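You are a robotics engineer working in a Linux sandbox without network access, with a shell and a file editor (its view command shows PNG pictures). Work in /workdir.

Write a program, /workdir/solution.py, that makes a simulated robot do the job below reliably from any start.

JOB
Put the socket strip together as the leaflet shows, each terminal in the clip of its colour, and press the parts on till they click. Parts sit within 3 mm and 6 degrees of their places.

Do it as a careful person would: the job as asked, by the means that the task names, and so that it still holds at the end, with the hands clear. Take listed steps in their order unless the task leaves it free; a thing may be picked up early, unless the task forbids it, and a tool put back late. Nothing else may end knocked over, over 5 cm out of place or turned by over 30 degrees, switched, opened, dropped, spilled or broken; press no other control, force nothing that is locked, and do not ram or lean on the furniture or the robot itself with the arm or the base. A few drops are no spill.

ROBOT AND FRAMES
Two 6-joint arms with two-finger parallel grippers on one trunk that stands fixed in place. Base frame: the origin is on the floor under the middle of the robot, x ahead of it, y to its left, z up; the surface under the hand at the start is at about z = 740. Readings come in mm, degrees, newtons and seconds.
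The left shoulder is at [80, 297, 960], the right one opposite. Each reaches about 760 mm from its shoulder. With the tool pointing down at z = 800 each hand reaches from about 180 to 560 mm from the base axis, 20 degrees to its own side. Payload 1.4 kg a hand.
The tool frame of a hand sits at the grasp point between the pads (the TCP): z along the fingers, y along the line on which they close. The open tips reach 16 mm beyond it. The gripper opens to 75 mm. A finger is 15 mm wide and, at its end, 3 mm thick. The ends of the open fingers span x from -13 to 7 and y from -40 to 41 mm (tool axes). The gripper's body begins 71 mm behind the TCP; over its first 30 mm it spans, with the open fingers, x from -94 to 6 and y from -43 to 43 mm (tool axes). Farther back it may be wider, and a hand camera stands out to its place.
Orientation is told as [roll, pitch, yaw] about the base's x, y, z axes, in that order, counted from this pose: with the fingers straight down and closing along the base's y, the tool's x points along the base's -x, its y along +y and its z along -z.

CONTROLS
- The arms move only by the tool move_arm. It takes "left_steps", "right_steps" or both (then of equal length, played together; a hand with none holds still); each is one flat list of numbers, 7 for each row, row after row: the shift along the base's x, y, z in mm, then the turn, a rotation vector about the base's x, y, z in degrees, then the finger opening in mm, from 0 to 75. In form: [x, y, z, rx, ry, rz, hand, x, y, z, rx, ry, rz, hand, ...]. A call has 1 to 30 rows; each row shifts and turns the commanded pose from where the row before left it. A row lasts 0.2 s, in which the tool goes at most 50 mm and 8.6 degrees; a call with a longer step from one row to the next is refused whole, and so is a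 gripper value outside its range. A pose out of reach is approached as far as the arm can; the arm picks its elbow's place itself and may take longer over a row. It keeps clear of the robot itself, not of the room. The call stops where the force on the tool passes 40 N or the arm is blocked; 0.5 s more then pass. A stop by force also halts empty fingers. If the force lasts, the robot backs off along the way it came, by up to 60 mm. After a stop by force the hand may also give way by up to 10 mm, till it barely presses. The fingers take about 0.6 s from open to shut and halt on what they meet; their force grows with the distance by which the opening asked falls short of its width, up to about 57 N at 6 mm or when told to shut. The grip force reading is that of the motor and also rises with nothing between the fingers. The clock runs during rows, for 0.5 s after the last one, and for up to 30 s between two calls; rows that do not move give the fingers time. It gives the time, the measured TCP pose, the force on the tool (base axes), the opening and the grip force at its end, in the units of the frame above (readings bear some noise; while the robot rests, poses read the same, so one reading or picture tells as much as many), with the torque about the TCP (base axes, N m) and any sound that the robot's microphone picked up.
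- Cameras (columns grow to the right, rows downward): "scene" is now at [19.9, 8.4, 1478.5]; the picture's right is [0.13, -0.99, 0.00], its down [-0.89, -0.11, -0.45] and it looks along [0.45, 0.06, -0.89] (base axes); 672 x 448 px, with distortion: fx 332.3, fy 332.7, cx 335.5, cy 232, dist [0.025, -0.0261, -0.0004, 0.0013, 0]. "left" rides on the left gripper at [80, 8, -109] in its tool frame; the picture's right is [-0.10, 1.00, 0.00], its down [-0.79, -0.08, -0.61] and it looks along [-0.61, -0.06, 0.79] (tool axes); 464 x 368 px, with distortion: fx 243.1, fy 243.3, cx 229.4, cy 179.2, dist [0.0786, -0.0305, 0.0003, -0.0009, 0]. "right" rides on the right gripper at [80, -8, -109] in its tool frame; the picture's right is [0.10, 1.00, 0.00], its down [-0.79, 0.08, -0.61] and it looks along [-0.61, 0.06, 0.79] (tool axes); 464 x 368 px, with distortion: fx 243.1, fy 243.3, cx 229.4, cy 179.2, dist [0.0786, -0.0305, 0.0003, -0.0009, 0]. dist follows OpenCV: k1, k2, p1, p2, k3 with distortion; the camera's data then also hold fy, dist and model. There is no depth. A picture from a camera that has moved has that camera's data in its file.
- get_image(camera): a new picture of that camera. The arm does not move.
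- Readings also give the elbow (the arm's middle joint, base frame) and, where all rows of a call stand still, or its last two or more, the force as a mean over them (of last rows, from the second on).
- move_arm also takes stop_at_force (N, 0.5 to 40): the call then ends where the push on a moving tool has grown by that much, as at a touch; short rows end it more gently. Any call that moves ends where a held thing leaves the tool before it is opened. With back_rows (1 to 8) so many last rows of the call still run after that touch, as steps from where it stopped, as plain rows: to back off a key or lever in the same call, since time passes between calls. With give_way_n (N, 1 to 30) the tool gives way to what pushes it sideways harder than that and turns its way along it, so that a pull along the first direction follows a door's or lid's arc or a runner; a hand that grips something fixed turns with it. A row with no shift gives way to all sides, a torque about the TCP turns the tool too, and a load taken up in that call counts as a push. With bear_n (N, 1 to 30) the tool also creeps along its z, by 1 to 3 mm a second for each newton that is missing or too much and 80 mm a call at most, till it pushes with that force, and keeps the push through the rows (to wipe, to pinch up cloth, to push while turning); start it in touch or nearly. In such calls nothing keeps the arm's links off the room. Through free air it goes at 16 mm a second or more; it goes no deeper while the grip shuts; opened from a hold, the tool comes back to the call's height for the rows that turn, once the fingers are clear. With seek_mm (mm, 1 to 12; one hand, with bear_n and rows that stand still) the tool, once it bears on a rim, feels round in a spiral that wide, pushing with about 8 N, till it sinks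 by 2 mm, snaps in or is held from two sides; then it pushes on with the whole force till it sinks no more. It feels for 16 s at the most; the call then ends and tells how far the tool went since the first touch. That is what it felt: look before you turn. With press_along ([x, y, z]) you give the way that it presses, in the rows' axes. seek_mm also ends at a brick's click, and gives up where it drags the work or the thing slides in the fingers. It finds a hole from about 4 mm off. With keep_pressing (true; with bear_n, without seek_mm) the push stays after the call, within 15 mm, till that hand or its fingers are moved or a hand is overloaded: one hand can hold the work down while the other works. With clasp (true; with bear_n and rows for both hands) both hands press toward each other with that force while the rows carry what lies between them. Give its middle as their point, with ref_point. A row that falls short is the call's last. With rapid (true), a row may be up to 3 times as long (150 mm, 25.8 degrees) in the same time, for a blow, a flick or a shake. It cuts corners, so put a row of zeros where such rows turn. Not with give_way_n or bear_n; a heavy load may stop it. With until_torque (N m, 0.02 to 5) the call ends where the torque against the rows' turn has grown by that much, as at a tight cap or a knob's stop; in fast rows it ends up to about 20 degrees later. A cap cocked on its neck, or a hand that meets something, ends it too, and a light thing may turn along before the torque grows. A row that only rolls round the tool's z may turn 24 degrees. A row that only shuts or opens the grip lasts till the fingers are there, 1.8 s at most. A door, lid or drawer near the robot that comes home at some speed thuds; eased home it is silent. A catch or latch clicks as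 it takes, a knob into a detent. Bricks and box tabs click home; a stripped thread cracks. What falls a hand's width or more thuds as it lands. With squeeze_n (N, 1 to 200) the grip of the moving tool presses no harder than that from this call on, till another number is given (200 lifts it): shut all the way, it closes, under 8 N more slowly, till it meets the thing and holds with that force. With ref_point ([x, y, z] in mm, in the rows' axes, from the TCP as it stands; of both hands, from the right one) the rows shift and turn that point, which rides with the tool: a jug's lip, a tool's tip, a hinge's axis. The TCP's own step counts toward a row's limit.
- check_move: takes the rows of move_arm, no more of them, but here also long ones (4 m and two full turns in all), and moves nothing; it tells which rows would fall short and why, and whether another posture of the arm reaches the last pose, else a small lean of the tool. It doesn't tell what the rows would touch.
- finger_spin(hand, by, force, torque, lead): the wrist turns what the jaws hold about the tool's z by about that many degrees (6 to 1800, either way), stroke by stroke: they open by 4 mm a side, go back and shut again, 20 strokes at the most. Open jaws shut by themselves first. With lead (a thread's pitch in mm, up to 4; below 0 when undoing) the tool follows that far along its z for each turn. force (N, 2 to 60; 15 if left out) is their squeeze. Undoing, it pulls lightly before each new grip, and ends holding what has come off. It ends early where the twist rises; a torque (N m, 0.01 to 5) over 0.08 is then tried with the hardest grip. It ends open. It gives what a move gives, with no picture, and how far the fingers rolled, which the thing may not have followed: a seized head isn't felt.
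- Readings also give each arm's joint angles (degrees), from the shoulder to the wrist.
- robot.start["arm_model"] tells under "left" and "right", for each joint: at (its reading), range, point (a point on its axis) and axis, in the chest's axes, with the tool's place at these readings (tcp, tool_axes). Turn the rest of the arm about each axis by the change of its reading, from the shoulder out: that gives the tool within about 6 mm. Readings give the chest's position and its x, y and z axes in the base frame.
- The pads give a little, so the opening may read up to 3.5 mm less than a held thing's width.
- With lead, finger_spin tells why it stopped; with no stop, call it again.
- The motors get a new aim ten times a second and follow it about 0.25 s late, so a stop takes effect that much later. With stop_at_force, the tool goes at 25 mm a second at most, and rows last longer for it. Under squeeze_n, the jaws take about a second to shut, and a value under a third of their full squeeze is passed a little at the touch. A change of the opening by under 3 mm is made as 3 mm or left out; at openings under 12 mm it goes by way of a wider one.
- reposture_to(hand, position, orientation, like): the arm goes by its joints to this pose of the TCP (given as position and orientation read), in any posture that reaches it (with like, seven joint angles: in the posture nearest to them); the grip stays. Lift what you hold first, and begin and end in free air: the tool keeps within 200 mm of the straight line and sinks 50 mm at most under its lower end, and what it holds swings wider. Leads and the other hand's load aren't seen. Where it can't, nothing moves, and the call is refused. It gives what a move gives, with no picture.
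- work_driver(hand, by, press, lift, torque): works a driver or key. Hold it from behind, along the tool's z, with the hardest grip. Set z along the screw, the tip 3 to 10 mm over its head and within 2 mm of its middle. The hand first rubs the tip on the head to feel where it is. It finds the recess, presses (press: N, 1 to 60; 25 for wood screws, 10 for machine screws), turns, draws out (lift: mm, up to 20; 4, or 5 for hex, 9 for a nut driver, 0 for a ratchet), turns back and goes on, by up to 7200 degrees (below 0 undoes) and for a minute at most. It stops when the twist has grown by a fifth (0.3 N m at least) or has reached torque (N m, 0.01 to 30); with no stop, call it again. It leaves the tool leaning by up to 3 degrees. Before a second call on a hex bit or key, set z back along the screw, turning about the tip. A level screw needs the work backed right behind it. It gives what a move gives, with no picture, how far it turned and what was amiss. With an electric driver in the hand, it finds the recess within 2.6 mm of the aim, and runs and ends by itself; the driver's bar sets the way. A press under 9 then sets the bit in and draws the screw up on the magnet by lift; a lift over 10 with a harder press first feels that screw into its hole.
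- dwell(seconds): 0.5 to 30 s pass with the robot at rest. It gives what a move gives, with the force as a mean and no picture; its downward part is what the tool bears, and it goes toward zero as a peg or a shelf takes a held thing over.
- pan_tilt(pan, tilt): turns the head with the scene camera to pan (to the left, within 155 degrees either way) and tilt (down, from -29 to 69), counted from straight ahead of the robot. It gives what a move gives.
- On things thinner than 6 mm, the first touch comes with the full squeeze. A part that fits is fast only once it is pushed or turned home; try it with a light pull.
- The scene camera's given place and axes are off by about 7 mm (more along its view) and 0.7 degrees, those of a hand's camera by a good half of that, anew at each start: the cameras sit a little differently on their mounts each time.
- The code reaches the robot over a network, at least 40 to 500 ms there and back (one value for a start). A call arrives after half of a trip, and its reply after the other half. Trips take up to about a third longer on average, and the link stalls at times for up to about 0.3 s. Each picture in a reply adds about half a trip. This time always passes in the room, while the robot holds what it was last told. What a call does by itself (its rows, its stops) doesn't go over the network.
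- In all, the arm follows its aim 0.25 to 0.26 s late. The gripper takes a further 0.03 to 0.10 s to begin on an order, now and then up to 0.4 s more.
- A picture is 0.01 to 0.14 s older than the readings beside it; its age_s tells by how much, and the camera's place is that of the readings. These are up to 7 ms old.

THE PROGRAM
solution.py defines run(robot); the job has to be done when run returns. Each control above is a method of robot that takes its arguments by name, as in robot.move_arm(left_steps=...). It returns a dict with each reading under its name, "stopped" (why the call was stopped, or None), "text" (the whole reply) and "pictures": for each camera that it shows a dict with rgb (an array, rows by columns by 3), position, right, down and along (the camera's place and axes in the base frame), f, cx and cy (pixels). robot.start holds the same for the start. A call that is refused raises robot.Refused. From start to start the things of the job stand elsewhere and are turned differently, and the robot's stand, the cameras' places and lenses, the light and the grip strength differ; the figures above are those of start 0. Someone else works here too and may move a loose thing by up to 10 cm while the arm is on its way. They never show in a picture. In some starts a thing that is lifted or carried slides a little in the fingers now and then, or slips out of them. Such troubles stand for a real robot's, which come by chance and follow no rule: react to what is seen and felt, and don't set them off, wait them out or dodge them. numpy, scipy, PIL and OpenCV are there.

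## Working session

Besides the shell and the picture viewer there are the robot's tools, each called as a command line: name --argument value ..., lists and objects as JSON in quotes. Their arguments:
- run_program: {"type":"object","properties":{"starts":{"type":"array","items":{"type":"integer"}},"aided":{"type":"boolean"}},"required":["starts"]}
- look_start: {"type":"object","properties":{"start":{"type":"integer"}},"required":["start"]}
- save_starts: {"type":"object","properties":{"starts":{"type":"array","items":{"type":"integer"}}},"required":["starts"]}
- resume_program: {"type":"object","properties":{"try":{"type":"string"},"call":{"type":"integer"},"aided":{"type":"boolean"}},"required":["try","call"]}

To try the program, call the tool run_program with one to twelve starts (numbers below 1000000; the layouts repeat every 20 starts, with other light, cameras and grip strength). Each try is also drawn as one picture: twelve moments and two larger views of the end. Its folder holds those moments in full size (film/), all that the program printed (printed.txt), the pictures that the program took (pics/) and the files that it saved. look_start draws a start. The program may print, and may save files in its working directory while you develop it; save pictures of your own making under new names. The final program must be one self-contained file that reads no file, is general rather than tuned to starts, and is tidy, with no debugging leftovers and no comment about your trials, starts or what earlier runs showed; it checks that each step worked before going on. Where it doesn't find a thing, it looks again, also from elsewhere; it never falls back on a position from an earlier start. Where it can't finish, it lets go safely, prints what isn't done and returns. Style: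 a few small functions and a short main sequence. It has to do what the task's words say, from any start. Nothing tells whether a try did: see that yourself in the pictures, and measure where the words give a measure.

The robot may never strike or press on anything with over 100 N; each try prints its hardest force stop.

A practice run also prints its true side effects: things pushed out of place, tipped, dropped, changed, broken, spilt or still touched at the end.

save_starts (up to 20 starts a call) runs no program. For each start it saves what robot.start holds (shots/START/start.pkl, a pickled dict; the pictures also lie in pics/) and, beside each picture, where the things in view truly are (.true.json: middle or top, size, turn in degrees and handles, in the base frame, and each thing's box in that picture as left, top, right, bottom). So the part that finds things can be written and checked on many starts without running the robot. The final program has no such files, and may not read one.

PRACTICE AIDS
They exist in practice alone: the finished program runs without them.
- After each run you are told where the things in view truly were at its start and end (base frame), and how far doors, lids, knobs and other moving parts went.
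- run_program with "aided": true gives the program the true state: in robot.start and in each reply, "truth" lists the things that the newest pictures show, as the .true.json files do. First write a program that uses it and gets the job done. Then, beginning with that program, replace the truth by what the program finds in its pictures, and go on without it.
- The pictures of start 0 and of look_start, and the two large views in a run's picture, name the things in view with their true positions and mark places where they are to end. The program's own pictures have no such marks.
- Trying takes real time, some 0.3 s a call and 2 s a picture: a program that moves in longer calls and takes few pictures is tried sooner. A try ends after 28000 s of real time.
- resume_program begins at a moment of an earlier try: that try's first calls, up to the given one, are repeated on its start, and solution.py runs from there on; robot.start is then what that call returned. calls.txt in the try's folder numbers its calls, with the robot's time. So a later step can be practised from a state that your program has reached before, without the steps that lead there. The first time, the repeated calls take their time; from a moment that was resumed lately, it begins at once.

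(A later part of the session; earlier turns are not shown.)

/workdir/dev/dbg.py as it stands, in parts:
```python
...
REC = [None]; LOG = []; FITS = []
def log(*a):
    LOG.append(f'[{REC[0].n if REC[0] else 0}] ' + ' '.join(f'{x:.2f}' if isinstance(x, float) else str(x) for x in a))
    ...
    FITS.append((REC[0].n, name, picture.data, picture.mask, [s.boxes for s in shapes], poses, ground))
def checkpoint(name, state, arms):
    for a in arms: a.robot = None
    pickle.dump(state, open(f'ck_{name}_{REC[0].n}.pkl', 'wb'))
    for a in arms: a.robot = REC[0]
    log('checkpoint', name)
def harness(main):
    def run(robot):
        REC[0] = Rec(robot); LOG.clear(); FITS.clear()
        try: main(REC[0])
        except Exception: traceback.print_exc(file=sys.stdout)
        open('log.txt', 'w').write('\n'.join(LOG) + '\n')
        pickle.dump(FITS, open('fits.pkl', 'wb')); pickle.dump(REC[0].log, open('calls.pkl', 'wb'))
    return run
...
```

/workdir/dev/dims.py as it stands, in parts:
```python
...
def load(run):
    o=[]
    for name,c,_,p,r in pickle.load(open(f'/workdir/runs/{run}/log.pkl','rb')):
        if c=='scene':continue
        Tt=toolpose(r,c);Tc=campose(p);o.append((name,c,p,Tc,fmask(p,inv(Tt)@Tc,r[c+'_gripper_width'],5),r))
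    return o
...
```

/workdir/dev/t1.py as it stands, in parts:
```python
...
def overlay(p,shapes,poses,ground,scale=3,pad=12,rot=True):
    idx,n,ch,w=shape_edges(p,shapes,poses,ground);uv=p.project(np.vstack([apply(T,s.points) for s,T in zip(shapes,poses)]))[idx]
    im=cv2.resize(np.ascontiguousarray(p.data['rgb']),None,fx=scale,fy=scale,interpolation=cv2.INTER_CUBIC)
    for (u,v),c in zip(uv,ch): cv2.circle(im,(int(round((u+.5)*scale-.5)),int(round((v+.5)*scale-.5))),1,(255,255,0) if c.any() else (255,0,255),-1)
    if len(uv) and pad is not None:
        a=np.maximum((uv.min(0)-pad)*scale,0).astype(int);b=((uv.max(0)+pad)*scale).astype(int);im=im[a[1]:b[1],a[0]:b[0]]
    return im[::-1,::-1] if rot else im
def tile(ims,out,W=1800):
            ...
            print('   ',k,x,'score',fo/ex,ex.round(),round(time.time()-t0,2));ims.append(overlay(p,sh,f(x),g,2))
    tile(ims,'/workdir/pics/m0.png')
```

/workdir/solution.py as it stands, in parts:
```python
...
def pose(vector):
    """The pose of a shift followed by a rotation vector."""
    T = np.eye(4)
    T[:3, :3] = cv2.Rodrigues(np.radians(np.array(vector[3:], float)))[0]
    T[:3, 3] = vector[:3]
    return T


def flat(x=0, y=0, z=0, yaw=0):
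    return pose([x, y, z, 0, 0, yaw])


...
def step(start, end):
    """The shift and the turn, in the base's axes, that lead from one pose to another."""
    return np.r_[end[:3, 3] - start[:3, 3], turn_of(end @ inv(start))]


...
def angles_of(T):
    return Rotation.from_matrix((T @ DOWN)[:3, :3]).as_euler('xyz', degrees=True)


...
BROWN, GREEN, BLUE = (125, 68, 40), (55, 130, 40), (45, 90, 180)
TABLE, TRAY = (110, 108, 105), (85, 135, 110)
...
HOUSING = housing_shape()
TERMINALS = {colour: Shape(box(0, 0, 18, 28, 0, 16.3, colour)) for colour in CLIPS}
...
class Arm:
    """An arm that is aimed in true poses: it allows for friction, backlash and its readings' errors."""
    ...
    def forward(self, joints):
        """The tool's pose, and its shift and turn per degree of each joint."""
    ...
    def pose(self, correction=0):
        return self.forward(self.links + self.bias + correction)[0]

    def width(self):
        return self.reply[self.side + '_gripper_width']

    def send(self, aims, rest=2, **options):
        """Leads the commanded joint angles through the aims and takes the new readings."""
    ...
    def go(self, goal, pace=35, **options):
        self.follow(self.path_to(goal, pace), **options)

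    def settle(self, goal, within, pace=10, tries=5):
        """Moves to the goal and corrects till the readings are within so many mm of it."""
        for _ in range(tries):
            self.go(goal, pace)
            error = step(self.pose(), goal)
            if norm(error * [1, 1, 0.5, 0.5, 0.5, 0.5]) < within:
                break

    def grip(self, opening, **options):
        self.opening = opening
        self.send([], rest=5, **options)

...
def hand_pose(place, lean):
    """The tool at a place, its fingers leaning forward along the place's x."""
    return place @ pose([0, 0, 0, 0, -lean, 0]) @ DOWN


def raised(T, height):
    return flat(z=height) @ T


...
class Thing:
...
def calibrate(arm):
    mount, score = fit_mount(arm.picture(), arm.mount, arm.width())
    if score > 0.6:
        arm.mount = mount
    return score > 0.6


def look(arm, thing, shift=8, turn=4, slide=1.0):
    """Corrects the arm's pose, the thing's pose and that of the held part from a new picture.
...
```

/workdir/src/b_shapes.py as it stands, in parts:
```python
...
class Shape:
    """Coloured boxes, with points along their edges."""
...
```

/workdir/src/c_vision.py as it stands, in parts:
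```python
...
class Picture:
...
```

```bash
cd /workdir; cut -c1-220 runs/006_start0/log.txt
```

```text
[2]  pose [327.63 397.18 844.51] [-0.13 -9.12 -0.04] lag [-0.79  0.65  0.26 -0.22 -0.88 -0.95] F [-0.3, -1.3, 1.4] [0.05, 0.08, 0.02] w 74.90 None
[3] True [  82.86    9.95 -111.68]
[5]    fit 0 housing [-0.12  0.61 -0.36  2.21  0.34 -0.88 -1.63 -4.8   2.81] score [0.98] [220.]
[5] [-0.12  0.61 -0.36  2.21  0.34 -0.88]
[7]    fit 1 housing [-0.12  0.    0.42 -0.55 -0.07 -2.07 -1.7  -1.21 -2.08] score [0.98] [228.]
[7] [-0.24  0.62  0.06  1.67  0.28 -2.95]
[8] 0 0 err [-0.9   0.69 -0.8   0.06  0.29  0.25] sag [-0.25 -0.14 -0.24  0.26 -0.04  0.03] fr [0.37 1.32 0.75 0.59 0.67 0.65]
[9] 0 1 err [ 3.45 -2.38  1.1  -0.37 -1.07 -0.36] sag [-0.17 -0.25 -0.2  -0.21 -0.04 -0.09] fr [0.36 1.3  0.76 0.5  0.67 0.63]
[10] 0 2 err [-1.    0.41 -0.55  0.23  0.41  0.24] sag [-0.17 -0.13 -0.32  0.01 -0.03  0.04] fr [0.36 1.27 0.73 0.45 0.68 0.6 ]
[11]    fit 2 housing [-0.01  0.07 -0.09 -0.07  0.06 -0.26 -0.19  0.19 -0.25] score [0.97] [247.]
[11] [-0.25  0.69 -0.03  1.59  0.33 -3.22] [393.19 121.63 740.  ]
[12] 1 0 err [-2.08  0.5  -0.   -0.31  0.18 -0.17] sag [-0.2  -0.34 -0.   -0.1  -0.03 -0.05] fr [0.35 1.23 0.67 0.43 0.68 0.58]
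[13] 1 1 err [-0.59  0.28 -0.29  0.12  0.06  0.05] sag [-0.18 -0.34  0.04 -0.09  0.01 -0.01] fr [0.35 1.23 0.68 0.43 0.67 0.58]
[14] 1 2 err [-1.18 -0.4  -0.29 -0.14  0.21  0.  ] sag [-0.18 -0.34  0.11 -0.09 -0.1  -0.01] fr [0.35 1.23 0.69 0.43 0.65 0.58]
[15] 2 0 err [ 0.2  -0.61 -0.34  0.03  0.01 -0.35] sag [-0.14 -0.27  0.04 -0.06 -0.1  -0.14] fr [0.34 1.25 0.68 0.43 0.65 0.6 ]
[16] 2 1 err [-0.37 -0.16  0.18  0.14  0.04  0.21] sag [-0.07 -0.26  0.   -0.06 -0.1  -0.  ] fr [0.35 1.25 0.69 0.43 0.65 0.58]
[17] 2 2 err [-0.78  0.07 -0.22  0.07 -0.09  0.21] sag [-0.02 -0.26  0.15 -0.18 -0.02  0.14] fr [0.36 1.25 0.66 0.4  0.66 0.6 ]
[18] 3 0 err [ 0.36 -0.58  0.92 -0.1   0.02 -0.23] sag [-0.01 -0.27  0.04 -0.06 -0.08  0.03] fr [0.36 1.25 0.63 0.38 0.65 0.58]
[19] 3 1 err [ 0.95 -0.1   0.48 -0.18 -0.05  0.18] sag [-0.01 -0.27 -0.03 -0.07 -0.15  0.07] fr [0.36 1.25 0.65 0.38 0.67 0.58]
[20] 3 2 err [-0.94  1.2  -1.67  0.12  0.01  0.27] sag [-0.04 -0.27  0.21 -0.07 -0.09  0.07] fr [0.37 1.25 0.6  0.38 0.65 0.58]
[21]    fit 3 housing [ 0.04 -0.06  0.09 -0.04  0.03  0.01  0.15  0.52 -0.04] score [0.97] [247.]
[21] [-0.21  0.62  0.06  1.56  0.37 -3.2 ] [393.72 121.72 740.  ]
[22] 4 0 err [ 1.72 -1.29  0.83 -0.21 -0.   -0.15] sag [-0.04 -0.15 -0.08  0.07 -0.19 -0.01] fr [0.37 1.23 0.54 0.35 0.63 0.56]
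[23] 4 1 err [ 1.2  -0.91  1.01 -0.17 -0.1  -0.01] sag [-0.04 -0.14 -0.25  0.13 -0.24 -0.01] fr [0.37 1.23 0.57 0.37 0.64 0.56]
[24] 4 2 err [ 0.6  -0.08  0.55  0.29 -0.3   0.16] sag [-0.04 -0.14 -0.27  0.11 -0.02 -0.01] fr [0.37 1.23 0.58 0.36 0.6  0.56]
[25] 5 0 err [ 0.35 -0.19  0.85 -0.    0.03  0.1 ] sag [-0.04 -0.13 -0.39  0.23 -0.02 -0.01] fr [0.37 1.23 0.6  0.39 0.6  0.56]
[26] 5 1 err [ 0.26 -0.33  0.54 -0.09 -0.02  0.09] sag [-0.04 -0.13 -0.43  0.26 -0.02 -0.01] fr [0.37 1.23 0.61 0.39 0.6  0.56]
[27] 5 2 err [-0.49 -0.17 -0.16 -0.12 -0.07  0.09] sag [-0.04 -0.13 -0.3   0.26 -0.02 -0.01] fr [0.37 1.23 0.58 0.39 0.6  0.56]
[28] 6 0 err [-0.1  -0.18 -0.89 -0.06 -0.07  0.09] sag [-0.03 -0.12 -0.2   0.26 -0.02  0.04] fr [0.37 1.23 0.6  0.39 0.6  0.55]
[29] 6 1 err [-0.14 -0.32 -0.79 -0.06 -0.08  0.07] sag [-0.03 -0.12 -0.1   0.06 -0.02  0.04] fr [0.37 1.23 0.62 0.43 0.6  0.55]
[30] 6 2 err [ 0.55  1.02 -0.86  0.01  0.04  0.29] sag [-0.12 -0.12 -0.09  0.   -0.02  0.04] fr [0.35 1.23 0.62 0.44 0.6  0.55]
[31]    fit 4 housing [-0.01  0.   -0.07  0.04  0.05  0.01 -0.13 -0.41 -0.04] score [0.98] [255.]
[31] [-0.22  0.63 -0.01  1.6   0.41 -3.19] [393.3  121.66 740.  ]
[32] 7 0 err [ 1.2   0.04  1.26  0.02 -0.04 -0.19] sag [-0.15 -0.1  -0.29  0.19 -0.02 -0.09] fr [0.34 1.24 0.67 0.48 0.6  0.52]
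[33] 7 1 err [-0.2   0.63  0.78  0.13 -0.23 -0.08] sag [-0.14 -0.1  -0.16  0.13 -0.02 -0.13] fr [0.34 1.24 0.64 0.47 0.6  0.53]
[34] 7 2 err [-1.02 -0.35 -0.71 -0.11  0.01 -0.13] sag [-0.14 -0.15  0.02 -0.07 -0.07 -0.13] fr [0.34 1.25 0.67 0.51 0.59 0.53]
[35] 8 0 err [-0.23  0.04  0.68 -0.06  0.15  0.13] sag [-0.16 -0.17 -0.05  0.06 -0.13 -0.08] fr [0.34 1.25 0.66 0.48 0.6  0.52]
[36] 8 1 err [ 0.2  -0.35  0.25 -0.09 -0.03  0.17] sag [-0.16 -0.17 -0.06  0.05 -0.15 -0.08] fr [0.34 1.25 0.66 0.48 0.6  0.52]
[37] 8 2 err [ 0.33 -0.19 -0.05 -0.06 -0.09 -0.11] sag [-0.16 -0.17 -0.06  0.05 -0.15 -0.13] fr [0.34 1.25 0.66 0.48 0.6  0.51]
[38] 9 0 err [-0.76  1.45 -0.1   0.22 -0.06  0.02] sag [-0.18 -0.27  0.12 -0.03 -0.15 -0.16] fr [0.34 1.27 0.7  0.49 0.6  0.5 ]
[39] 9 1 err [ 1.15 -0.55 -0.13 -0.09 -0.01 -0.12] sag [-0.18 -0.17 -0.04 -0.   -0.2  -0.16] fr [0.34 1.25 0.67 0.49 0.59 0.5 ]
[40] 9 2 err [-0.34  0.3   0.21  0.15  0.17  0.04] sag [-0.18 -0.13 -0.13 -0.   -0.17 -0.14] fr [0.34 1.26 0.69 0.49 0.59 0.5 ]
[41]    fit 5 housing [-0.   -0.12 -0.1   0.01 -0.   -0.02 -0.   -0.17  0.08] score [0.98] [247.]
[41] [-0.22  0.51 -0.11  1.61  0.41 -3.21] [393.15 121.59 740.  ]
[42] 10 0 err [ 0.34 -0.15 -0.06  0.19 -0.18  0.16] sag [-0.12 -0.11 -0.14 -0.04 -0.17 -0.14] fr [0.33 1.26 0.69 0.48 0.59 0.5 ]
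[43] 10 1 err [ 0.3   0.09  0.37  0.21 -0.17  0.07] sag [-0.08 -0.11 -0.14 -0.04 -0.03 -0.08] fr [0.34 1.26 0.69 0.48 0.62 0.51]
[44] 10 2 err [ 0.92 -1.03  2.31 -0.33 -0.23 -0.16] sag [-0.09 -0.11 -0.14 -0.04 -0.13 -0.08] fr [0.33 1.26 0.69 0.48 0.6  0.51]
[45] 11 0 err [-1.26  1.42 -1.29  0.1   0.21  0.18] sag [-0.14 -0.11  0.04 -0.1  -0.13 -0.04] fr [0.35 1.26 0.65 0.46 0.6  0.5 ]
[46] 11 1 err [-0.57  0.61  0.02  0.18  0.08  0.1 ] sag [-0.13 -0.11  0.06 -0.03 -0.13 -0.04] fr [0.34 1.26 0.65 0.45 0.6  0.5 ]
[47] 11 2 err [-0.51 -0.17  0.21 -0.04  0.14  0.07] sag [-0.13 -0.11  0.06  0.08 -0.17 -0.04] fr [0.34 1.26 0.65 0.47 0.59 0.5 ]
[52]  pose [310.5  169.71 764.86] [ -0.09  -9.97 -30.09] lag [-0.5  -1.29 -0.52  0.28 -0.67  0.51] F [-0.6, -0.3, -2.9] [0.0, -0.06, -0.01] w 0.00 None
[53]  pose [308.95 170.45 756.3 ] [ -0.15  -9.57 -29.79] lag [-0.47  0.72  0.76 -0.91  0.57  0.24] F [-1.6, -1.4, 4.9] [0.02, 0.05, -0.04] w 0.00 None
[54] down 3 pose [308.82 170.51 756.  ] [ -0.17  -9.57 -29.69] lag [-0.46  1.28  0.82 -1.53  0.55  0.15] F [-1.7, 0.2, 8.0] [0.07, 0.03, -0.03] w 0.00 None
[55] down 6 pose [308.8  170.48 755.6 ] [ -0.17  -9.57 -29.64] lag [-0.5   1.81  0.9  -2.13  0.55  0.11] F [-2.5, -0.3, 10.4] [0.06, 0.07, -0.05] w 0.00 None
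[56] down 9 pose [308.76 170.5  755.4 ] [ -0.17  -9.57 -29.64] lag [-0.48  2.39  0.97 -2.78  0.55  0.13] F [-2.5, 0.0, 13.2] [0.1, 0.1, -0.06] w 0.00 None
[57] down 12 pose [308.88 170.44 755.  ] [ -0.17  -9.57 -29.64] lag [-0.49  2.91  1.06 -3.39  0.55  0.12] F [-3.6, 0.7, 16.8] [0.11, 0.08, -0.07] w 0.00 None
[58] down 15 pose [309.01 170.29 754.71] [ -0.19  -9.54 -29.55] lag [-0.5   3.42  1.21 -4.15  0.53  0.02] F [-6.0, 1.4, 21.2] [0.16, 0.11, -0.04] w 0.00 None
[59] down 18 pose [309.22 170.18 754.51] [ -0.19  -9.48 -29.55] lag [-0.49  3.94  1.39 -4.95  0.53  0.03] F [-4.7, 1.9, 22.8] [0.13, 0.1, -0.05] w 0.00 None
[60] down 21 pose [309.15 170.27 754.14] [ -0.2   -9.28 -29.54] lag [-0.45  4.38  1.62 -5.82  0.54  0.06] F [-4.9, 2.0, 24.7] [0.14, 0.16, -0.04] w 0.00 None
[61] down 24 pose [309.19 170.24 753.95] [ -0.2   -9.18 -29.54] lag [-0.47  4.91  1.78 -6.61  0.54  0.04] F [-5.5, 0.3, 29.1] [0.2, 0.17, -0.03] w 0.00 None
[61] [[-2.38 -3.15 -6.86 -3.77  1.35 -0.34]
 [-4.44  1.65  3.59  1.97  2.56 -0.68]
 [-0.   -4.69 -2.75 -0.06 -0.05  0.01]
 [ 0.    0.46  0.46  0.46  0.87 -0.16]
 [ 0.    0.89  0.89  0.89 -0.45  0.1 ]
 [-1.    0.    0.    0.    0.19  0.98]]
[62] up 3 pose [309.38 170.41 754.24] [ -0.2   -9.18 -29.49] lag [-0.4   4.32  1.77 -6.    0.66  0.11] F [-4.3, 1.3, 25.7] [0.2, 0.14, -0.05] w 0.00 None
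[63] up 6 pose [309.38 170.41 754.44] [ -0.2   -9.18 -29.49] lag [-0.4   3.72  1.72 -5.37  0.66  0.11] F [-4.1, 0.8, 22.6] [0.14, 0.15, -0.05] w 0.00 None
[64] up 9 pose [309.62 170.29 754.64] [ -0.2   -9.18 -29.49] lag [-0.42  3.09  1.74 -4.75  0.65  0.09] F [-3.0, 0.0, 19.7] [0.15, 0.14, -0.07] w 0.00 None
[65] up 12 pose [309.58 170.31 754.84] [ -0.2   -9.18 -29.49] lag [-0.4   2.52  1.67 -4.1   0.66  0.11] F [-2.5, 0.1, 18.0] [0.14, 0.09, -0.07] w 0.00 None
[66] up 15 pose [309.58 170.31 755.14] [ -0.2   -9.18 -29.49] lag [-0.4   1.96  1.6  -3.48  0.66  0.11] F [-2.4, -0.1, 15.6] [0.14, 0.08, -0.08] w 0.00 None
[67] up 18 pose [309.59 170.31 755.54] [ -0.2   -9.18 -29.49] lag [-0.4   1.43  1.53 -2.88  0.66  0.11] F [-1.2, -1.3, 11.4] [0.15, 0.07, -0.08] w 0.00 None
[68] up 21 pose [309.29 170.47 755.84] [ -0.2   -9.2  -29.48] lag [-0.4   0.94  1.33 -2.1   0.64  0.01] F [0.2, -1.3, 8.8] [0.09, 0.09, -0.03] w 0.00 None
[69] up 24 pose [309.52 170.34 756.03] [ -0.2   -9.25 -29.47] lag [-0.42  0.38  1.25 -1.44  0.63 -0.  ] F [0.9, -2.2, 6.2] [0.07, 0.11, -0.06] w 0.00 None
[70] up 27 pose [309.97 170.56 756.52] [ -0.23  -9.28 -29.38] lag [-0.3  -0.15  1.2  -0.87  0.75  0.11] F [1.8, -2.3, 3.1] [0.07, 0.05, -0.08] w 0.00 None
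[71] up 30 pose [310.07 170.67 756.72] [ -0.23  -9.28 -29.35] lag [-0.27 -0.7   1.1  -0.21  0.74  0.04] F [0.7, -2.3, 1.1] [0.05, 0.06, -0.03] w 0.00 None
[72]  pose [311.11 170.83 846.67] [  0.1  -10.16 -29.91] lag [ 0.3  -1.23 -0.47  0.35  0.38 -0.45] F [-0.1, 1.3, -2.2] [-0.06, -0.01, 0.04] w 0.00 None
[74]    fit 6 brown [ 0.03  0.05 -0.09  0.02  0.01 -0.   -6.95 -5.43  0.73] score [0.94] [48.]
[76]    fit 7 brown [-0.01  0.02 -0.06  0.    0.02  0.01  0.14 -0.28 -0.2 ] score [0.91] [51.]
[79]  pose [302.64 328.51 766.59] [  0.16 -10.13 -79.52] lag [-0.55  0.7   0.39 -0.06 -0.57 -0.78] F [0.4, -1.6, 1.8] [0.07, 0.0, 0.09] w 49.90 None
[80]    fit 8 brown [-0.01 -0.01 -0.03  0.01  0.02  0.02  0.05 -0.25 -0.25] score [0.89] [52.]
[80] rel [-0.13  0.92  0.31]
[81] closed pose [302.79 328.6  766.42] [  0.19 -10.12 -79.7 ] lag [-0.54  0.66  0.35 -0.01 -0.56 -0.57] F [-0.5, -0.7, 2.7] [0.07, 0.0, 0.04] w 26.90 None
[81] [[-0.98 -0.   -0.18  4.11]
 [-0.    1.    0.   -0.89]
 [ 0.18  0.   -0.98 22.04]
 [ 0.    0.    0.    1.  ]]
[82]  pose [302.9  328.84 857.97] [  0.59 -10.23 -79.81] lag [-0.45 -0.74 -0.82  0.64 -0.5  -0.44] F [0.7, -1.4, -1.9] [0.05, -0.03, 0.02] w 26.90 None
[84]    fit 9 housing [ 0.01  0.06  0.    0.03 -0.03  0.    0.19  2.28 -0.06 -0.63 -0.12  0.59  0.04  0.71 -0.03] score [0.95 0.84] [151.  28.]
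[84] [[-0.98 -0.   -0.19  3.76]
 [-0.    1.    0.   -0.13]
 [ 0.19  0.   -0.98 22.58]
 [ 0.    0.    0.    1.  ]]
[87]    fit 10 housing [-0.04  0.01 -0.02  0.02 -0.    0.    0.11 -0.39  0.02 -0.09 -0.05  0.32  0.02  0.16 -0.03] score [0.94 0.58] [134.  28.]
[87] [[-0.98  0.   -0.19  3.73]
 [-0.    1.    0.   -0.19]
 [ 0.19  0.   -0.98 22.89]
 [ 0.    0.    0.    1.  ]]
[89]    fit 11 housing [-0.02 -0.06 -0.03  0.03  0.04  0.   -0.02 -0.44  0.   -0.21 -0.01 -0.01 -0.01 -0.01  0.01] score [0.83 0.64] [111.  11.]
[89] [[-0.98  0.   -0.19  3.52]
 [-0.    1.    0.   -0.2 ]
 [ 0.19  0.   -0.98 22.88]
 [ 0.    0.    0.    1.  ]]
[89] err [ -0.93   0.16 -12.88  -0.09  -0.02  -0.08]
[95]    fit 12 housing [ 0.01  0.02  0.01  0.07  0.03  0.   -0.13  0.03  0.05  0.21  0.05  0.19 -0.01 -0.17  0.01] score [0.84 0.6 ] [116.  12.]
[95] err [ 0.66 -0.4  -8.13 -0.08 -0.17 -0.  ]
```

```bash
cd /workdir/dev && python - <<'E'
s=open('dbg.py').read()
a=s.index('def checkpoint');b=s.index('def harness')
s=s[:a]+'''class _P(pickle.Pickler):
    def persistent_id(s, o):
        if isinstance(o, Rec): return 'robot'
        if isinstance(o, type) and globals().get(o.__name__) is o: return 'class ' + o.__name__
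        if isinstance(o, Shape):
            for k, v in globals().items():
                if v is o: return 'class ' + k
            for k, v in TERMINALS.items():
                if v is o: return 'term %d %d %d' % k
    def reducer_override(s, o):
        if not isinstance(o, type) and globals().get(type(o).__name__) is type(o) and hasattr(o, '__dict__'):
            return object.__new__, (type(o),), o.__dict__
        return NotImplemented
class _U(pickle.Unpickler):
    def persistent_load(s, p):
        if p == 'robot': return REC[0]
        return globals()[p[6:]] if p[0] == 'c' else TERMINALS[tuple(map(int, p.split()[1:]))]
def checkpoint(name, state):
    with open(f'ck_{name}_{REC[0].n}.pkl', 'wb') as f: _P(f).dump(state)
    log('checkpoint', name)
def restore(blob):
    import io, base64, zlib
    return _U(io.BytesIO(zlib.decompress(base64.b64decode(blob)))).load()
def show(a, tag=''):
    r = a.reply
    log(tag, 'pose', a.pose()[:3, 3], angles_of(a.pose()), 'lag', a.aim - a.motors, 'F', r[a.side + '_wrist_force'], 'w', a.width(), r['stopped'] or '', [l for l in r['text'].split('\\n') if 'sound' in l or 'click' in l or 'reach' in l] or '')
'''+s[b:]
open('dbg.py','w').write(s)
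E
cat > build.sh <<'E'
#!/bin/bash
cd /workdir; cat src/[a-y]_*.py dev/dbg.py > solution.py
if [ -n "$2" ]; then python -c "
import zlib,base64,sys
print('BLOB =',base64.b64encode(zlib.compress(open('$2','rb').read())))" >> solution.py; fi
cat dev/$1 >> solution.py; python -c "import solution"
E
cat > x1.py <<'E'
def main(robot):
    L, R = Arm(robot, 'left'), Arm(robot, 'right')
    H = Thing('housing', HOUSING, flat(400, 121, 740, -65), TABLE)
    T = Thing('brown', TERMINALS[BROWN], flat(309, 323, 744, -80), TRAY)
    R.go(hand_pose(flat(280, -380, 960, 0), 10))
    L.go(hand_pose(flat(330, 400, 850, 0), 10)); show(L)
    log(calibrate(L), L.mount[:3, 3])
    L.go(hand_pose(H.pose @ flat(0, 0, 110, 90), 10)); look(L, H); log(L.bias)
    L.go(hand_pose(H.pose @ flat(0, 0, 110, 0), 10)); look(L, H); log(L.bias)
    L.opening = 50
    G = lambda: hand_pose(T.pose @ flat(0, 0, 23, 0), 10)
    L.go(raised(G(), 70)); look(L, T)
    L.settle(raised(G(), 22), 1.5); look(L, T, 2, 2)
    L.settle(G(), 1); show(L); look(L, T, 2, 2); log('rel', inv(G())[:3] @ L.pose()[:, 3])
    L.grip(0); show(L, 'closed')
    L.held = T; L.in_hand = inv(L.pose()) @ T.pose
    L.in_hand[1, 3] = 0
    L.go(raised(L.pose(), 90), 15); show(L)
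    seat = lambda: H.pose @ flat(-50, 0, 3.3) @ inv(L.in_hand)
    L.go(raised(seat(), 65)); look(L, H, 8, 4, 2)
    L.settle(raised(seat(), 40), 1); look(L, H, 2, 1)
    L.settle(raised(seat(), 12), .7); look(L, H, 2, 1); log('err', step(L.pose(), seat()))
    L.settle(raised(seat(), 9), .5); look(L, H, 2, 1); log('err', step(L.pose(), seat()))
    checkpoint('hover', (L, R, H, T))
    for z in (6, 3, 0, -3):
        L.go(raised(seat(), z), 3); show(L, f'z {z}'); log('err', step(L.pose(), seat()))
    look(L, H, 2, 1); log('err', step(L.pose(), seat()))
    K = np.array([80, 80, 80, 10, 10, 10]) * np.pi / 180
    a0 = L.aim
    for F in (4, 8, 12, 16, 20, 25, 30):
        J = L.forward(L.links + L.bias)[1]
        L.send([a0 - F * np.degrees(J[2]) / 1000 / K]); show(L, f'F {F}'); log('err', step(L.pose(), seat()))
    look(L, H, 2, 1); log('err', step(L.pose(), seat()))
    log(L.reply['text'], list(L.reply))
    L.send([a0]); L.grip(36); L.held = None
    L.go(raised(L.pose(), 60), 10); look(L, H, 2, 1)
run = harness(main)
E
./build.sh x1.py
```

```text
(no output)
```

run_program --starts '[0]' --aided true

```text
start 0: the program ran to its end; ended at 74 s after 50 calls; force stops 0; side effects: none; picture: runs/007_start0/film.png
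truly, at the start (base frame, mm): socket housing middle [400.0, 121.0, 759.0], turned -65.0 degrees; cable grommet middle [358.0, 449.0, 756.0], turned -80.0 degrees; cable grommet middle [374.0, 360.0, 756.0], turned -80.0 degrees; brown terminal middle [309.0, 323.0, 752.0], turned -80.0 degrees; green terminal middle [285.0, 461.0, 752.0], turned -80.0 degrees; blue terminal middle [297.0, 392.0, 752.0], turned -80.0 degrees; carrier frame middle [469.0, 422.0, 751.0], turned -80.0 degrees; socket module middle [376.0, -86.0, 759.0], turned -93.0 degrees; socket module middle [366.0, -246.0, 759.0], turned -93.0 degrees; switch module middle [371.0, -166.0, 757.0], turned -93.0 degrees; switch rocker middle [294.0, -121.0, 750.0], turned -93.0 degrees; switch rocker middle [289.0, -201.0, 750.0], turned -93.0 degrees; cover frame middle [466.0, -171.0, 750.0], turned -93.0 degrees; green module tray middle [391.0, -167.0, 746.0], turned -93.0 degrees; green terminal tray middle [395.0, 410.0, 746.0], turned -80.0 degrees; socket leaflet middle [680.0, 110.0, 873.0], turned -90.0 degrees
truly, at the end (base frame, mm): socket housing middle [398.0, 121.0, 759.0], turned -65.0 degrees; cable grommet middle [358.0, 449.0, 756.0], turned -80.0 degrees; cable grommet middle [374.0, 360.0, 756.0], turned -80.0 degrees; brown terminal middle [378.0, 167.0, 756.0], turned -72.0 degrees; green terminal middle [285.0, 461.0, 752.0], turned -80.0 degrees; blue terminal middle [297.0, 392.0, 752.0], turned -80.0 degrees; carrier frame middle [469.0, 423.0, 751.0], turned -80.0 degrees; socket module middle [376.0, -86.0, 759.0], turned -93.0 degrees; socket module middle [366.0, -246.0, 759.0], turned -93.0 degrees; switch module middle [371.0, -166.0, 757.0], turned -93.0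 degrees; switch rocker middle [294.0, -121.0, 750.0], turned -93.0 degrees; switch rocker middle [289.0, -201.0, 750.0], turned -93.0 degrees; cover frame middle [466.0, -171.0, 750.0], turned -93.0 degrees; green terminal tray middle [395.0, 410.0, 746.0], turned -80.0 degrees; socket leaflet middle [680.0, 110.0, 873.0], turned -90.0 degrees; green module tray middle [391.0, -167.0, 746.0], turned -93.0 degrees
```

```bash
cd /workdir; cut -c1-220 runs/007_start0/log.txt | sed -n '/checkpoint/,$p'
```

```text
[33] checkpoint hover
[34] z 6 pose [373.43 167.23 772.97] [  0.28 -10.8  -65.3 ] lag [-0.2   1.22 -1.37 -0.23 -0.6  -0.32] F [-3.8, 0.6, 0.9] w 26.90  
[34] err [-0.5  -0.98 -7.06  0.17  0.14 -0.07]
[35] z 3 pose [376.78 165.31 770.87] [  0.52 -11.01 -65.6 ] lag [ 0.44  1.13 -0.78 -0.36  0.57 -0.12] F [-1.9, 1.9, 1.7] w 26.90  
[35] err [-3.85  0.94 -4.95  0.27  0.45  0.18]
[36] z 0 pose [376.55 164.88 769.46] [  0.75 -10.99 -65.4 ] lag [ 0.37  1.48  0.53 -0.48  0.39  0.47] F [0.9, 1.0, 6.8] w 26.90  
[36] err [-3.62  1.38 -3.54  0.15  0.65 -0.06]
[37] z -3 pose [376.38 164.69 768.96] [  0.75 -11.02 -65.3 ] lag [ 0.34  2.11  0.87 -1.02 -0.84  0.34] F [1.8, 0.2, 10.4] w 26.90  
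[37] err [-3.45  1.56 -3.05  0.18  0.66 -0.16]
[38]    fit 9 housing [-0.03 -0.19 -0.1   0.1   0.06 -0.02  0.13 -0.45  0.07  0.12 -0.05 -0.07  0.01 -0.18 -0.01] score [0.91 0.65] [114.  14.]
[38] err [-4.75  1.22 -4.52  0.38  0.92 -0.11]
[39] F 4 pose [377.17 164.61 769.9 ] [  0.89 -11.08 -65.32] lag [ 0.33  2.96  1.4  -0.87 -0.98  0.35] F [0.2, 0.7, 12.8] w 26.90  
[39] err [-4.55  1.21 -4.03  0.36  0.87 -0.1 ]
[40] F 8 pose [376.87 164.7  769.29] [  0.89 -11.08 -65.32] lag [ 0.32  3.85  1.83 -0.59 -1.19  0.36] F [1.4, 1.1, 16.0] w 26.90  
[40] err [-4.24  1.12 -3.43  0.36  0.87 -0.1 ]
[41] F 12 pose [376.79 164.29 768.81] [  0.84 -11.04 -65.33] lag [ 0.26  4.65  2.44 -0.56 -1.4   0.33] F [-0.6, 1.3, 18.7] w 26.90  
[41] err [-4.16  1.53 -2.95  0.34  0.81 -0.08]
[42] F 16 pose [375.95 164.39 768.1 ] [  0.68 -10.99 -65.31] lag [ 0.3   5.51  2.89 -0.37 -1.52  0.39] F [1.2, 1.2, 23.4] w 26.90  
[42] err [-3.32  1.43 -2.24  0.36  0.64 -0.07]
[43] F 20 pose [373.68 165.3  766.74] [  0.46 -10.8  -65.28] lag [ 0.31  6.42  3.01 -0.19 -1.66  0.45] F [1.9, 1.0, 25.7] w 26.90  
[43] err [-1.06  0.52 -0.87  0.27  0.37 -0.06]
[44] F 25 pose [372.16 165.62 763.35] [  0.17 -10.61 -65.23] lag [ 0.24  7.03  3.45  0.12 -1.82  0.32] F [0.9, 1.5, 28.6] w 26.90  
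[44] err [ 0.46  0.2   2.52  0.22  0.04 -0.06]
[45] F 30 pose [371.6  165.47 762.17] [  0.02 -10.49 -65.25] lag [ 0.2   7.91  4.09 -0.12 -2.    0.29] F [2.1, 0.7, 33.1] w 26.90  
[45] err [ 1.03  0.35  3.69  0.17 -0.15 -0.01]
[46]    fit 10 housing [-0.05 -0.82 -0.46 -0.09 -0.09 -0.01  0.59 -0.34  0.02  0.05 -0.04 -0.08  0.02 -0.2  -0.01] score [0.49 0.65] [114.  14.]
[46] err [ 1.09  0.31  3.62  0.36 -0.08 -0.02]
[46] time: 67.2
left_position: [373.4, 159.5, 764.0]
left_orientation: [0.2, -12.4, -62.6]
left_wrist_force: [2.1, 0.7, 33.1]
left_mean force: [1.42, 1.07, 32.33]
left_wrist_torque: [-0.14, 0.21, -0.06]
left_gripper_width: 26.9
left_finger_force: 57.4
left_joint angles: [25.0, 31.1, 0.0, 117.3, 21.5, 82.6, -37.0]
left_elbow: [202.1, 233.8, 1186.0]
right_position: [281.6, -382.4, 956.6]
right_orientation: [0.2, -9.9, -0.4]
right_wrist_force: [-0.9, 0.3, 0.2]
right_mean force: [-0.69, 0.58, -0.11]
right_wrist_torque: [0.02, 0.05, -0.05]
right_gripper_width: 74.9
right_finger_force: 0.1
right_joint angles: [-19.3, -7.1, 0.0, 115.6, 62.2, 86.6, -18.7]
right_elbow: [48.1, -295.8, 1222.1]
left joints allow a turn about the tool's z of: [80.0, -160.0]
chest position: [-0.5, -0.2, 959.9]
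chest axes: [[1.0, 0.0, 0.0004], [0.0, 1.0, 0.0001], [-0.0004, -0.0001, 1.0]]
head pan, tilt: [7.3, 63.3] ['stopped', 'text', 'time', 'left_position', 'left_orientation', 'left_wrist_force', 'left_mean force', 'left_wrist_torque', 'left_gripper_width', 'left_finger_force', 'left_joint angles', 'le
[50]    fit 11 housing [ 0.01  0.19  0.2  -0.08  0.02  0.02 -0.9  -0.74  0.08] score [0.85] [200.]
```

```bash
cd /workdir/dev; cat > v.py <<'E'
# usage: v.py run scale idx...   draws fits
import sys,pickle,glob
a=sys.argv[1:];__name__='x';exec(open('/workdir/dev/t1.py').read())
F=pickle.load(open(glob.glob(f'/workdir/runs/{a[0]}_*')[0]+'/fits.pkl','rb'));sc=float(a[1]);ims=[]
crop=None;raw=False
for k in a[2:]:
    if k[0]=='c': crop=[int(x) for x in k[1:].split(',')] if k[1:] else None;continue
    if k=='r': raw=not raw;continue
    n,name,d,mask,boxes,poses,g=F[int(k)];p=Picture(d);p.mask=mask
    hand=d['rgb'].shape[1]<500
    im=overlay(p,[Shape(b) for b in boxes],poses,g,sc,None if crop else 15,hand)
    if raw: im=cv2.resize(np.ascontiguousarray(d['rgb']),None,fx=sc,fy=sc,interpolation=cv2.INTER_CUBIC);im=im[::-1,::-1] if hand else im
    if crop: im=im[int(crop[1]*sc):int(crop[3]*sc),int(crop[0]*sc):int(crop[2]*sc)]
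    im=np.ascontiguousarray(im);cv2.putText(im,k,(3,14),0,.5,(0,255,255),1);ims.append(im)
tile(ims,'/workdir/pics/m0.png',1600)
E
python v.py 007 4 c170,150,300,270 7 8 9 r 10 c130,100,260,220 11
```

```text
(no output)
```

View /workdir/pics/m0.png

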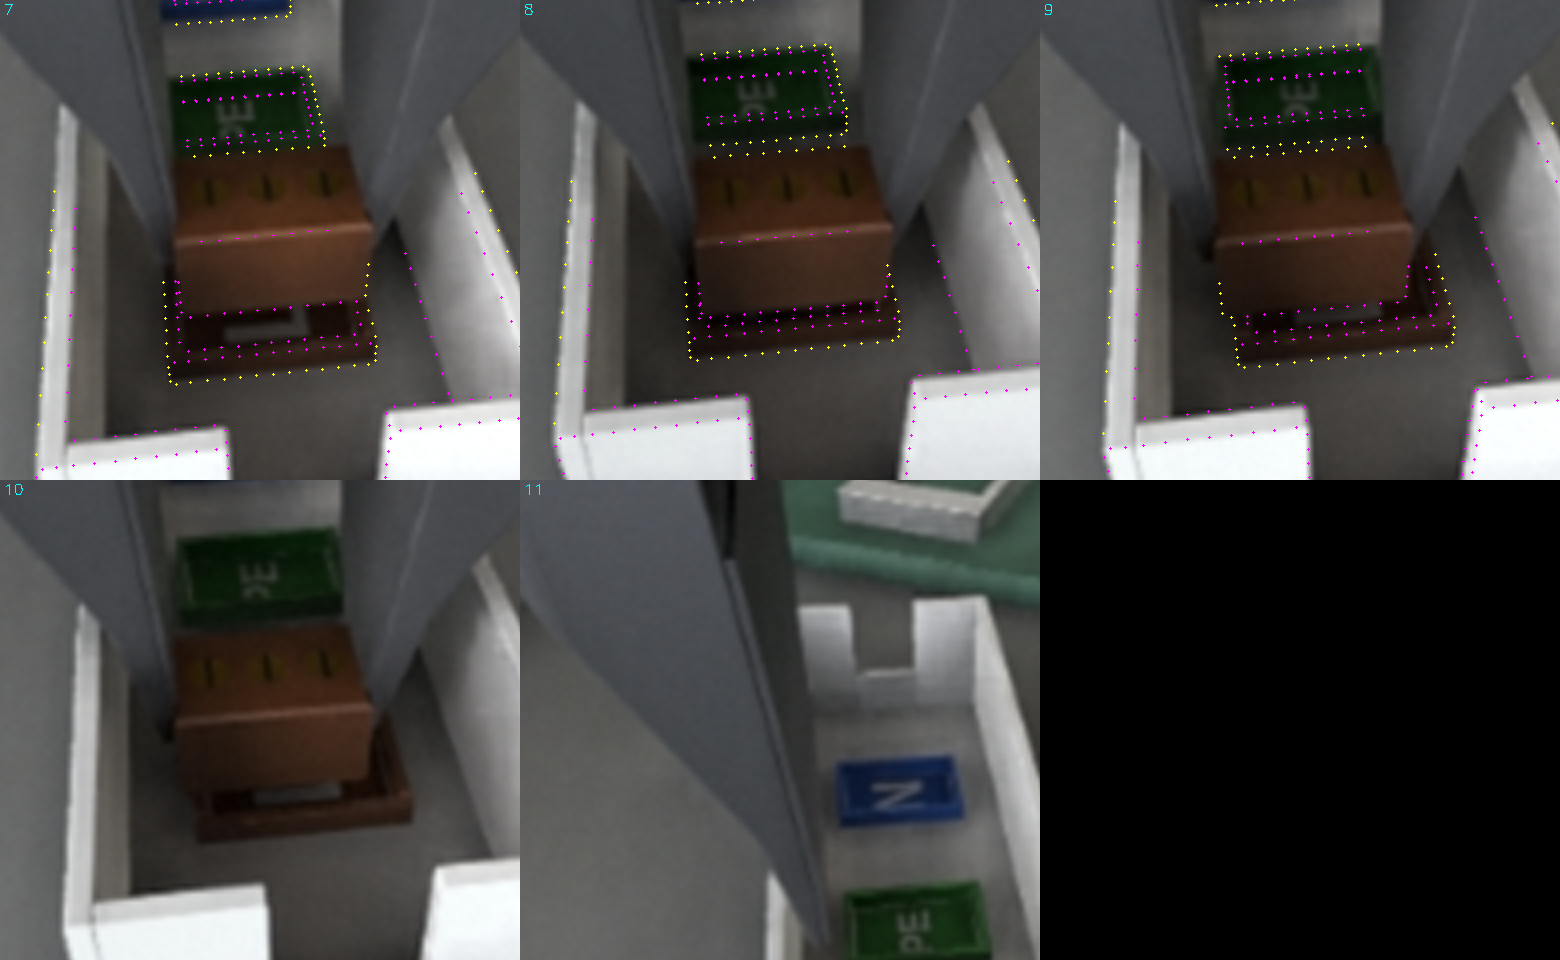

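```bash
cd /workdir/dev; ls ../runs/007_start0; cat > x2.py <<'E'
def main(robot):
    L, R, H, T = restore(BLOB)
    seat = lambda: H.pose @ flat(-50, 0, 3.3) @ inv(L.in_hand)
    L.go(flat(1.5, 0) @ raised(seat(), 3), 3); show(L); log('err', step(L.pose(), seat()))
    look(L, H, 2, 1); log('err', step(L.pose(), seat()))
    L.send([], rest=3, bear_n=25, seek_mm=6, press_along=[0, 0, -1]); show(L, 'seek'); log(L.reply['text']); log(list(L.reply))
    look(L, H, 4, 2); log('err', step(L.pose(), seat()))
    L.grip(36); L.held = None; show(L)
    L.go(raised(L.pose(), 80), 10); show(L); look(L, H, 2, 1)
run = harness(main)
E
./build.sh x2.py runs/007_start0/ck_hover_33.pkl
```

```text
calls.pkl
calls.txt
ck_hover_33.pkl
film
film.png
fits.pkl
log.txt
pics
printed.txt
solution.py
```

resume_program --try "007_start0" --call 33

```text
start 0: the program ran to its end; ended at 77 s after 7 calls; force stops 0; side effects: none; picture: runs/008_start0/film.png
truly, at the start (base frame, mm): socket housing middle [400.0, 121.0, 759.0], turned -65.0 degrees; cable grommet middle [358.0, 449.0, 756.0], turned -80.0 degrees; cable grommet middle [374.0, 360.0, 756.0], turned -80.0 degrees; brown terminal middle [309.0, 323.0, 752.0], turned -80.0 degrees; green terminal middle [285.0, 461.0, 752.0], turned -80.0 degrees; blue terminal middle [297.0, 392.0, 752.0], turned -80.0 degrees; carrier frame middle [469.0, 422.0, 751.0], turned -80.0 degrees; socket module middle [376.0, -86.0, 759.0], turned -93.0 degrees; socket module middle [366.0, -246.0, 759.0], turned -93.0 degrees; switch module middle [371.0, -166.0, 757.0], turned -93.0 degrees; switch rocker middle [294.0, -121.0, 750.0], turned -93.0 degrees; switch rocker middle [289.0, -201.0, 750.0], turned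 -93.0 degrees; cover frame middle [466.0, -171.0, 750.0], turned -93.0 degrees; green module tray middle [391.0, -167.0, 746.0], turned -93.0 degrees; green terminal tray middle [395.0, 410.0, 746.0], turned -80.0 degrees; socket leaflet middle [680.0, 110.0, 873.0], turned -90.0 degrees
truly, at the end (base frame, mm): socket housing middle [384.0, 127.0, 759.0], turned -63.0 degrees; cable grommet middle [358.0, 449.0, 756.0], turned -80.0 degrees; cable grommet middle [374.0, 360.0, 756.0], turned -80.0 degrees; brown terminal middle [367.0, 170.0, 757.0], turned -65.0 degrees; green terminal middle [285.0, 461.0, 752.0], turned -80.0 degrees; blue terminal middle [297.0, 392.0, 752.0], turned -80.0 degrees; carrier frame middle [469.0, 423.0, 751.0], turned -80.0 degrees; socket module middle [376.0, -86.0, 759.0], turned -93.0 degrees; socket module middle [366.0, -246.0, 759.0], turned -93.0 degrees; switch module middle [371.0, -166.0, 757.0], turned -93.0 degrees; switch rocker middle [294.0, -121.0, 750.0], turned -93.0 degrees; switch rocker middle [289.0, -201.0, 750.0], turned -93.0 degrees; cover frame middle [466.0, -171.0, 750.0], turned -93.0 degrees; green terminal tray middle [395.0, 410.0, 746.0], turned -80.0 degrees; green module tray middle [391.0, -167.0, 746.0], turned -93.0 degrees; socket leaflet middle [680.0, 110.0, 873.0], turned -90.0 degrees
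```

```bash
cd /workdir; ls runs; cut -c1-420 runs/008*/log.txt | grep -v '^right\|^chest\|^head'
```

```text
002_start0
003_start0
004_start0
005_start0
006_start0
007_start0
008_start0
[1]  pose [376.88 166.21 770.68] [  0.58 -11.08 -65.38] lag [-0.21  1.25 -1.22  0.01 -0.64 -0.21] F [-3.0, 0.3, 1.7] w 26.90  
[1] err [-3.95  0.04 -4.77  0.31  0.54 -0.05]
[2]    fit 0 housing [-0.   -0.12 -0.07  0.06  0.01  0.01 -0.06 -0.11  0.04  0.05 -0.02 -0.08  0.   -0.21 -0.  ] score [0.85 0.59] [115.  14.]
[2] err [-4.7   0.22 -5.75  0.55  0.75 -0.02]
[3] seek pose [377.56 166.72 770.34] [  4.1  -14.64 -65.79] lag [-0.54  4.19 -7.05  7.74 -1.14 -0.62] F [2.6, -0.5, 9.3] w 26.90  
[3] time: 71.1
left_position: [380.3, 161.6, 773.2]
left_orientation: [4.4, -16.7, -63.2]
left_wrist_force: [2.6, -0.5, 9.3]
left_mean force: [-1.52, 0.72, 9.72]
left_wrist_torque: [-0.05, 0.15, 0.07]
left_gripper_width: 26.9
left_finger_force: 56.9
left_joint angles: [24.5, 26.8, 0.0, 122.4, 14.9, 83.2, -37.1]
left_elbow: [187.1, 242.0, 1196.1]
left joints allow a turn about the tool's z of: [80.0, -160.0]
the left tool went since the first touch: [-0.4, -0.1, 0.3]
[3] ['stopped', 'text', 'time', 'left_position', 'left_orientation', 'left_wrist_force', 'left_mean force', 'left_wrist_torque', 'left_gripper_width', 'left_finger_force', 'left_joint angles', 'left_elbow', 'right_position', 'right_orientation', 'right_wrist_force', 'right_mean force', 'right_wrist_torque', 'right_gripper_width', 'right_finger_force', 'right_joint angles', 'right_elbow', "left joints allow a turn abo
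[4]    fit 1 housing [ 0.02 -0.09 -0.02  0.08  0.11 -0.11 -0.07  1.34 -0.12  0.02 -0.03 -0.06  0.02 -0.22 -0.01] score [0.76 0.65] [118.  14.]
[4] err [-3.67 -0.04 -5.13  2.43  5.38 -0.39]
[5]  pose [371.09 169.96 766.42] [  3.45 -13.71 -65.73] lag [-0.55  3.91 -7.9   7.61 -0.99 -0.52] F [-0.5, -1.4, 5.7] w 35.80  
[6]  pose [343.96 181.45 832.61] [  3.2  -13.79 -65.75] lag [ -0.53   3.17 -10.1    5.61  -0.69  -0.49] F [0.1, 0.7, -2.3] w 35.80  
[7]    fit 2 housing [  0.05   0.6   -0.4   -0.     0.15  -0.23 -10.09  -8.51   2.15] score [0.82] [186.]
```

```bash
cd /workdir/dev; cat > x3.py <<'E'
def main(robot):
    L, R = Arm(robot, 'left'), Arm(robot, 'right')
    R.go(hand_pose(flat(280, -380, 960, 0), 10))
    L.go(hand_pose(flat(375, 165, 860, -65), 10))
    D = []
    def mv(j, d, n, tag, rows=1):
        for i in range(n):
            L.send([L.aim + np.eye(6)[j] * d * (k + 1) / rows for k in range(rows)], rest=1); D.append((tag, j, L.aim, L.motors, L.reply['time']))
    for j, d, n in ((2, .15, 30), (3, .15, 22), (1, .2, 26), (0, .08, 20), (4, .15, 20)):
        mv(j, d, n // 2, 'a'); mv(j, -d, n, 'a'); mv(j, d, n // 2 + 3, 'a')
    mv(2, -.9, 8, 'b'); mv(2, .9, 8, 'b'); mv(2, -.9, 8, 'c', 4); mv(2, .9, 8, 'c', 4)
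    pickle.dump(D, open('D.pkl', 'wb'))
run = harness(main)
E
./build.sh x3.py
```

```text
(no output)
```

run_program --starts '[0,3]'

```text
start 0: the program ran to its end; ended at 298 s after 285 calls; force stops 0; side effects: none; picture: runs/009_start0/film.png
truly, at the start (base frame, mm): socket housing middle [400.0, 121.0, 759.0], turned -65.0 degrees; cable grommet middle [358.0, 449.0, 756.0], turned -80.0 degrees; cable grommet middle [374.0, 360.0, 756.0], turned -80.0 degrees; brown terminal middle [309.0, 323.0, 752.0], turned -80.0 degrees; green terminal middle [285.0, 461.0, 752.0], turned -80.0 degrees; blue terminal middle [297.0, 392.0, 752.0], turned -80.0 degrees; carrier frame middle [469.0, 422.0, 751.0], turned -80.0 degrees; socket module middle [376.0, -86.0, 759.0], turned -93.0 degrees; socket module middle [366.0, -246.0, 759.0], turned -93.0 degrees; switch module middle [371.0, -166.0, 757.0], turned -93.0 degrees; switch rocker middle [294.0, -121.0, 750.0], turned -93.0 degrees; switch rocker middle [289.0, -201.0, 750.0], turned -93.0 degrees; cover frame middle [466.0, -171.0, 750.0], turned -93.0 degrees; green module tray middle [391.0, -167.0, 746.0], turned -93.0 degrees; green terminal tray middle [395.0, 410.0, 746.0], turned -80.0 degrees; socket leaflet middle [680.0, 110.0, 873.0], turned -90.0 degrees
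truly, at the end (base frame, mm): socket housing middle [400.0, 121.0, 759.0], turned -65.0 degrees; cable grommet middle [358.0, 449.0, 756.0], turned -80.0 degrees; cable grommet middle [374.0, 360.0, 756.0], turned -80.0 degrees; brown terminal middle [309.0, 323.0, 752.0], turned -80.0 degrees; green terminal middle [285.0, 461.0, 752.0], turned -80.0 degrees; blue terminal middle [297.0, 392.0, 752.0], turned -80.0 degrees; carrier frame middle [469.0, 422.0, 751.0], turned -80.0 degrees; socket module middle [376.0, -86.0, 759.0], turned -93.0 degrees; socket module middle [366.0, -246.0, 759.0], turned -93.0 degrees; switch module middle [371.0, -166.0, 757.0], turned -93.0 degrees; switch rocker middle [294.0, -121.0, 750.0], turned -93.0 degrees; switch rocker middle [289.0, -201.0, 750.0], turned -93.0 degrees; cover frame middle [466.0, -171.0, 750.0], turned -93.0 degrees; green terminal tray middle [395.0, 410.0, 746.0], turned -80.0 degrees; socket leaflet middle [680.0, 110.0, 873.0], turned -90.0 degrees; green module tray middle [391.0, -167.0, 746.0], turned -93.0 degrees

start 3: the program ran to its end; ended at 304 s after 285 calls; force stops 0; side effects: none; picture: runs/009_start3/film.png
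truly, at the start (base frame, mm): socket housing middle [503.0, 50.0, 759.0], turned -59.0 degrees; cable grommet middle [478.0, 371.0, 756.0], turned -88.0 degrees; cable grommet middle [482.0, 281.0, 756.0], turned -88.0 degrees; brown terminal middle [413.0, 253.0, 752.0], turned -88.0 degrees; green terminal middle [407.0, 393.0, 752.0], turned -88.0 degrees; blue terminal middle [410.0, 323.0, 752.0], turned -88.0 degrees; carrier frame middle [585.0, 331.0, 751.0], turned -88.0 degrees; socket module middle [478.0, -164.0, 759.0], turned -99.0 degrees; socket module middle [453.0, -322.0, 759.0], turned -99.0 degrees; switch module middle [465.0, -243.0, 757.0], turned -99.0 degrees; switch rocker middle [393.0, -191.0, 750.0], turned -99.0 degrees; switch rocker middle [380.0, -270.0, 750.0], turned -99.0 degrees; cover frame middle [559.0, -258.0, 750.0], turned -99.0 degrees; green module tray middle [485.0, -247.0, 746.0], turned -99.0 degrees; green terminal tray middle [510.0, 327.0, 746.0], turned -88.0 degrees
truly, at the end (base frame, mm): socket housing middle [503.0, 50.0, 759.0], turned -59.0 degrees; cable grommet middle [478.0, 371.0, 756.0], turned -88.0 degrees; cable grommet middle [482.0, 281.0, 756.0], turned -88.0 degrees; brown terminal middle [413.0, 253.0, 752.0], turned -88.0 degrees; green terminal middle [407.0, 393.0, 752.0], turned -88.0 degrees; blue terminal middle [410.0, 323.0, 752.0], turned -88.0 degrees; carrier frame middle [585.0, 331.0, 751.0], turned -88.0 degrees; socket module middle [478.0, -164.0, 759.0], turned -99.0 degrees; socket module middle [453.0, -322.0, 759.0], turned -99.0 degrees; switch module middle [465.0, -243.0, 757.0], turned -99.0 degrees; switch rocker middle [393.0, -191.0, 750.0], turned -99.0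 degrees; switch rocker middle [380.0, -270.0, 750.0], turned -99.0 degrees; cover frame middle [559.0, -258.0, 750.0], turned -99.0 degrees; green terminal tray middle [510.0, 327.0, 746.0], turned -88.0 degrees; green module tray middle [485.0, -247.0, 746.0], turned -99.0 degrees; socket leaflet middle [780.0, 60.0, 873.0], turned -90.0 degrees
```

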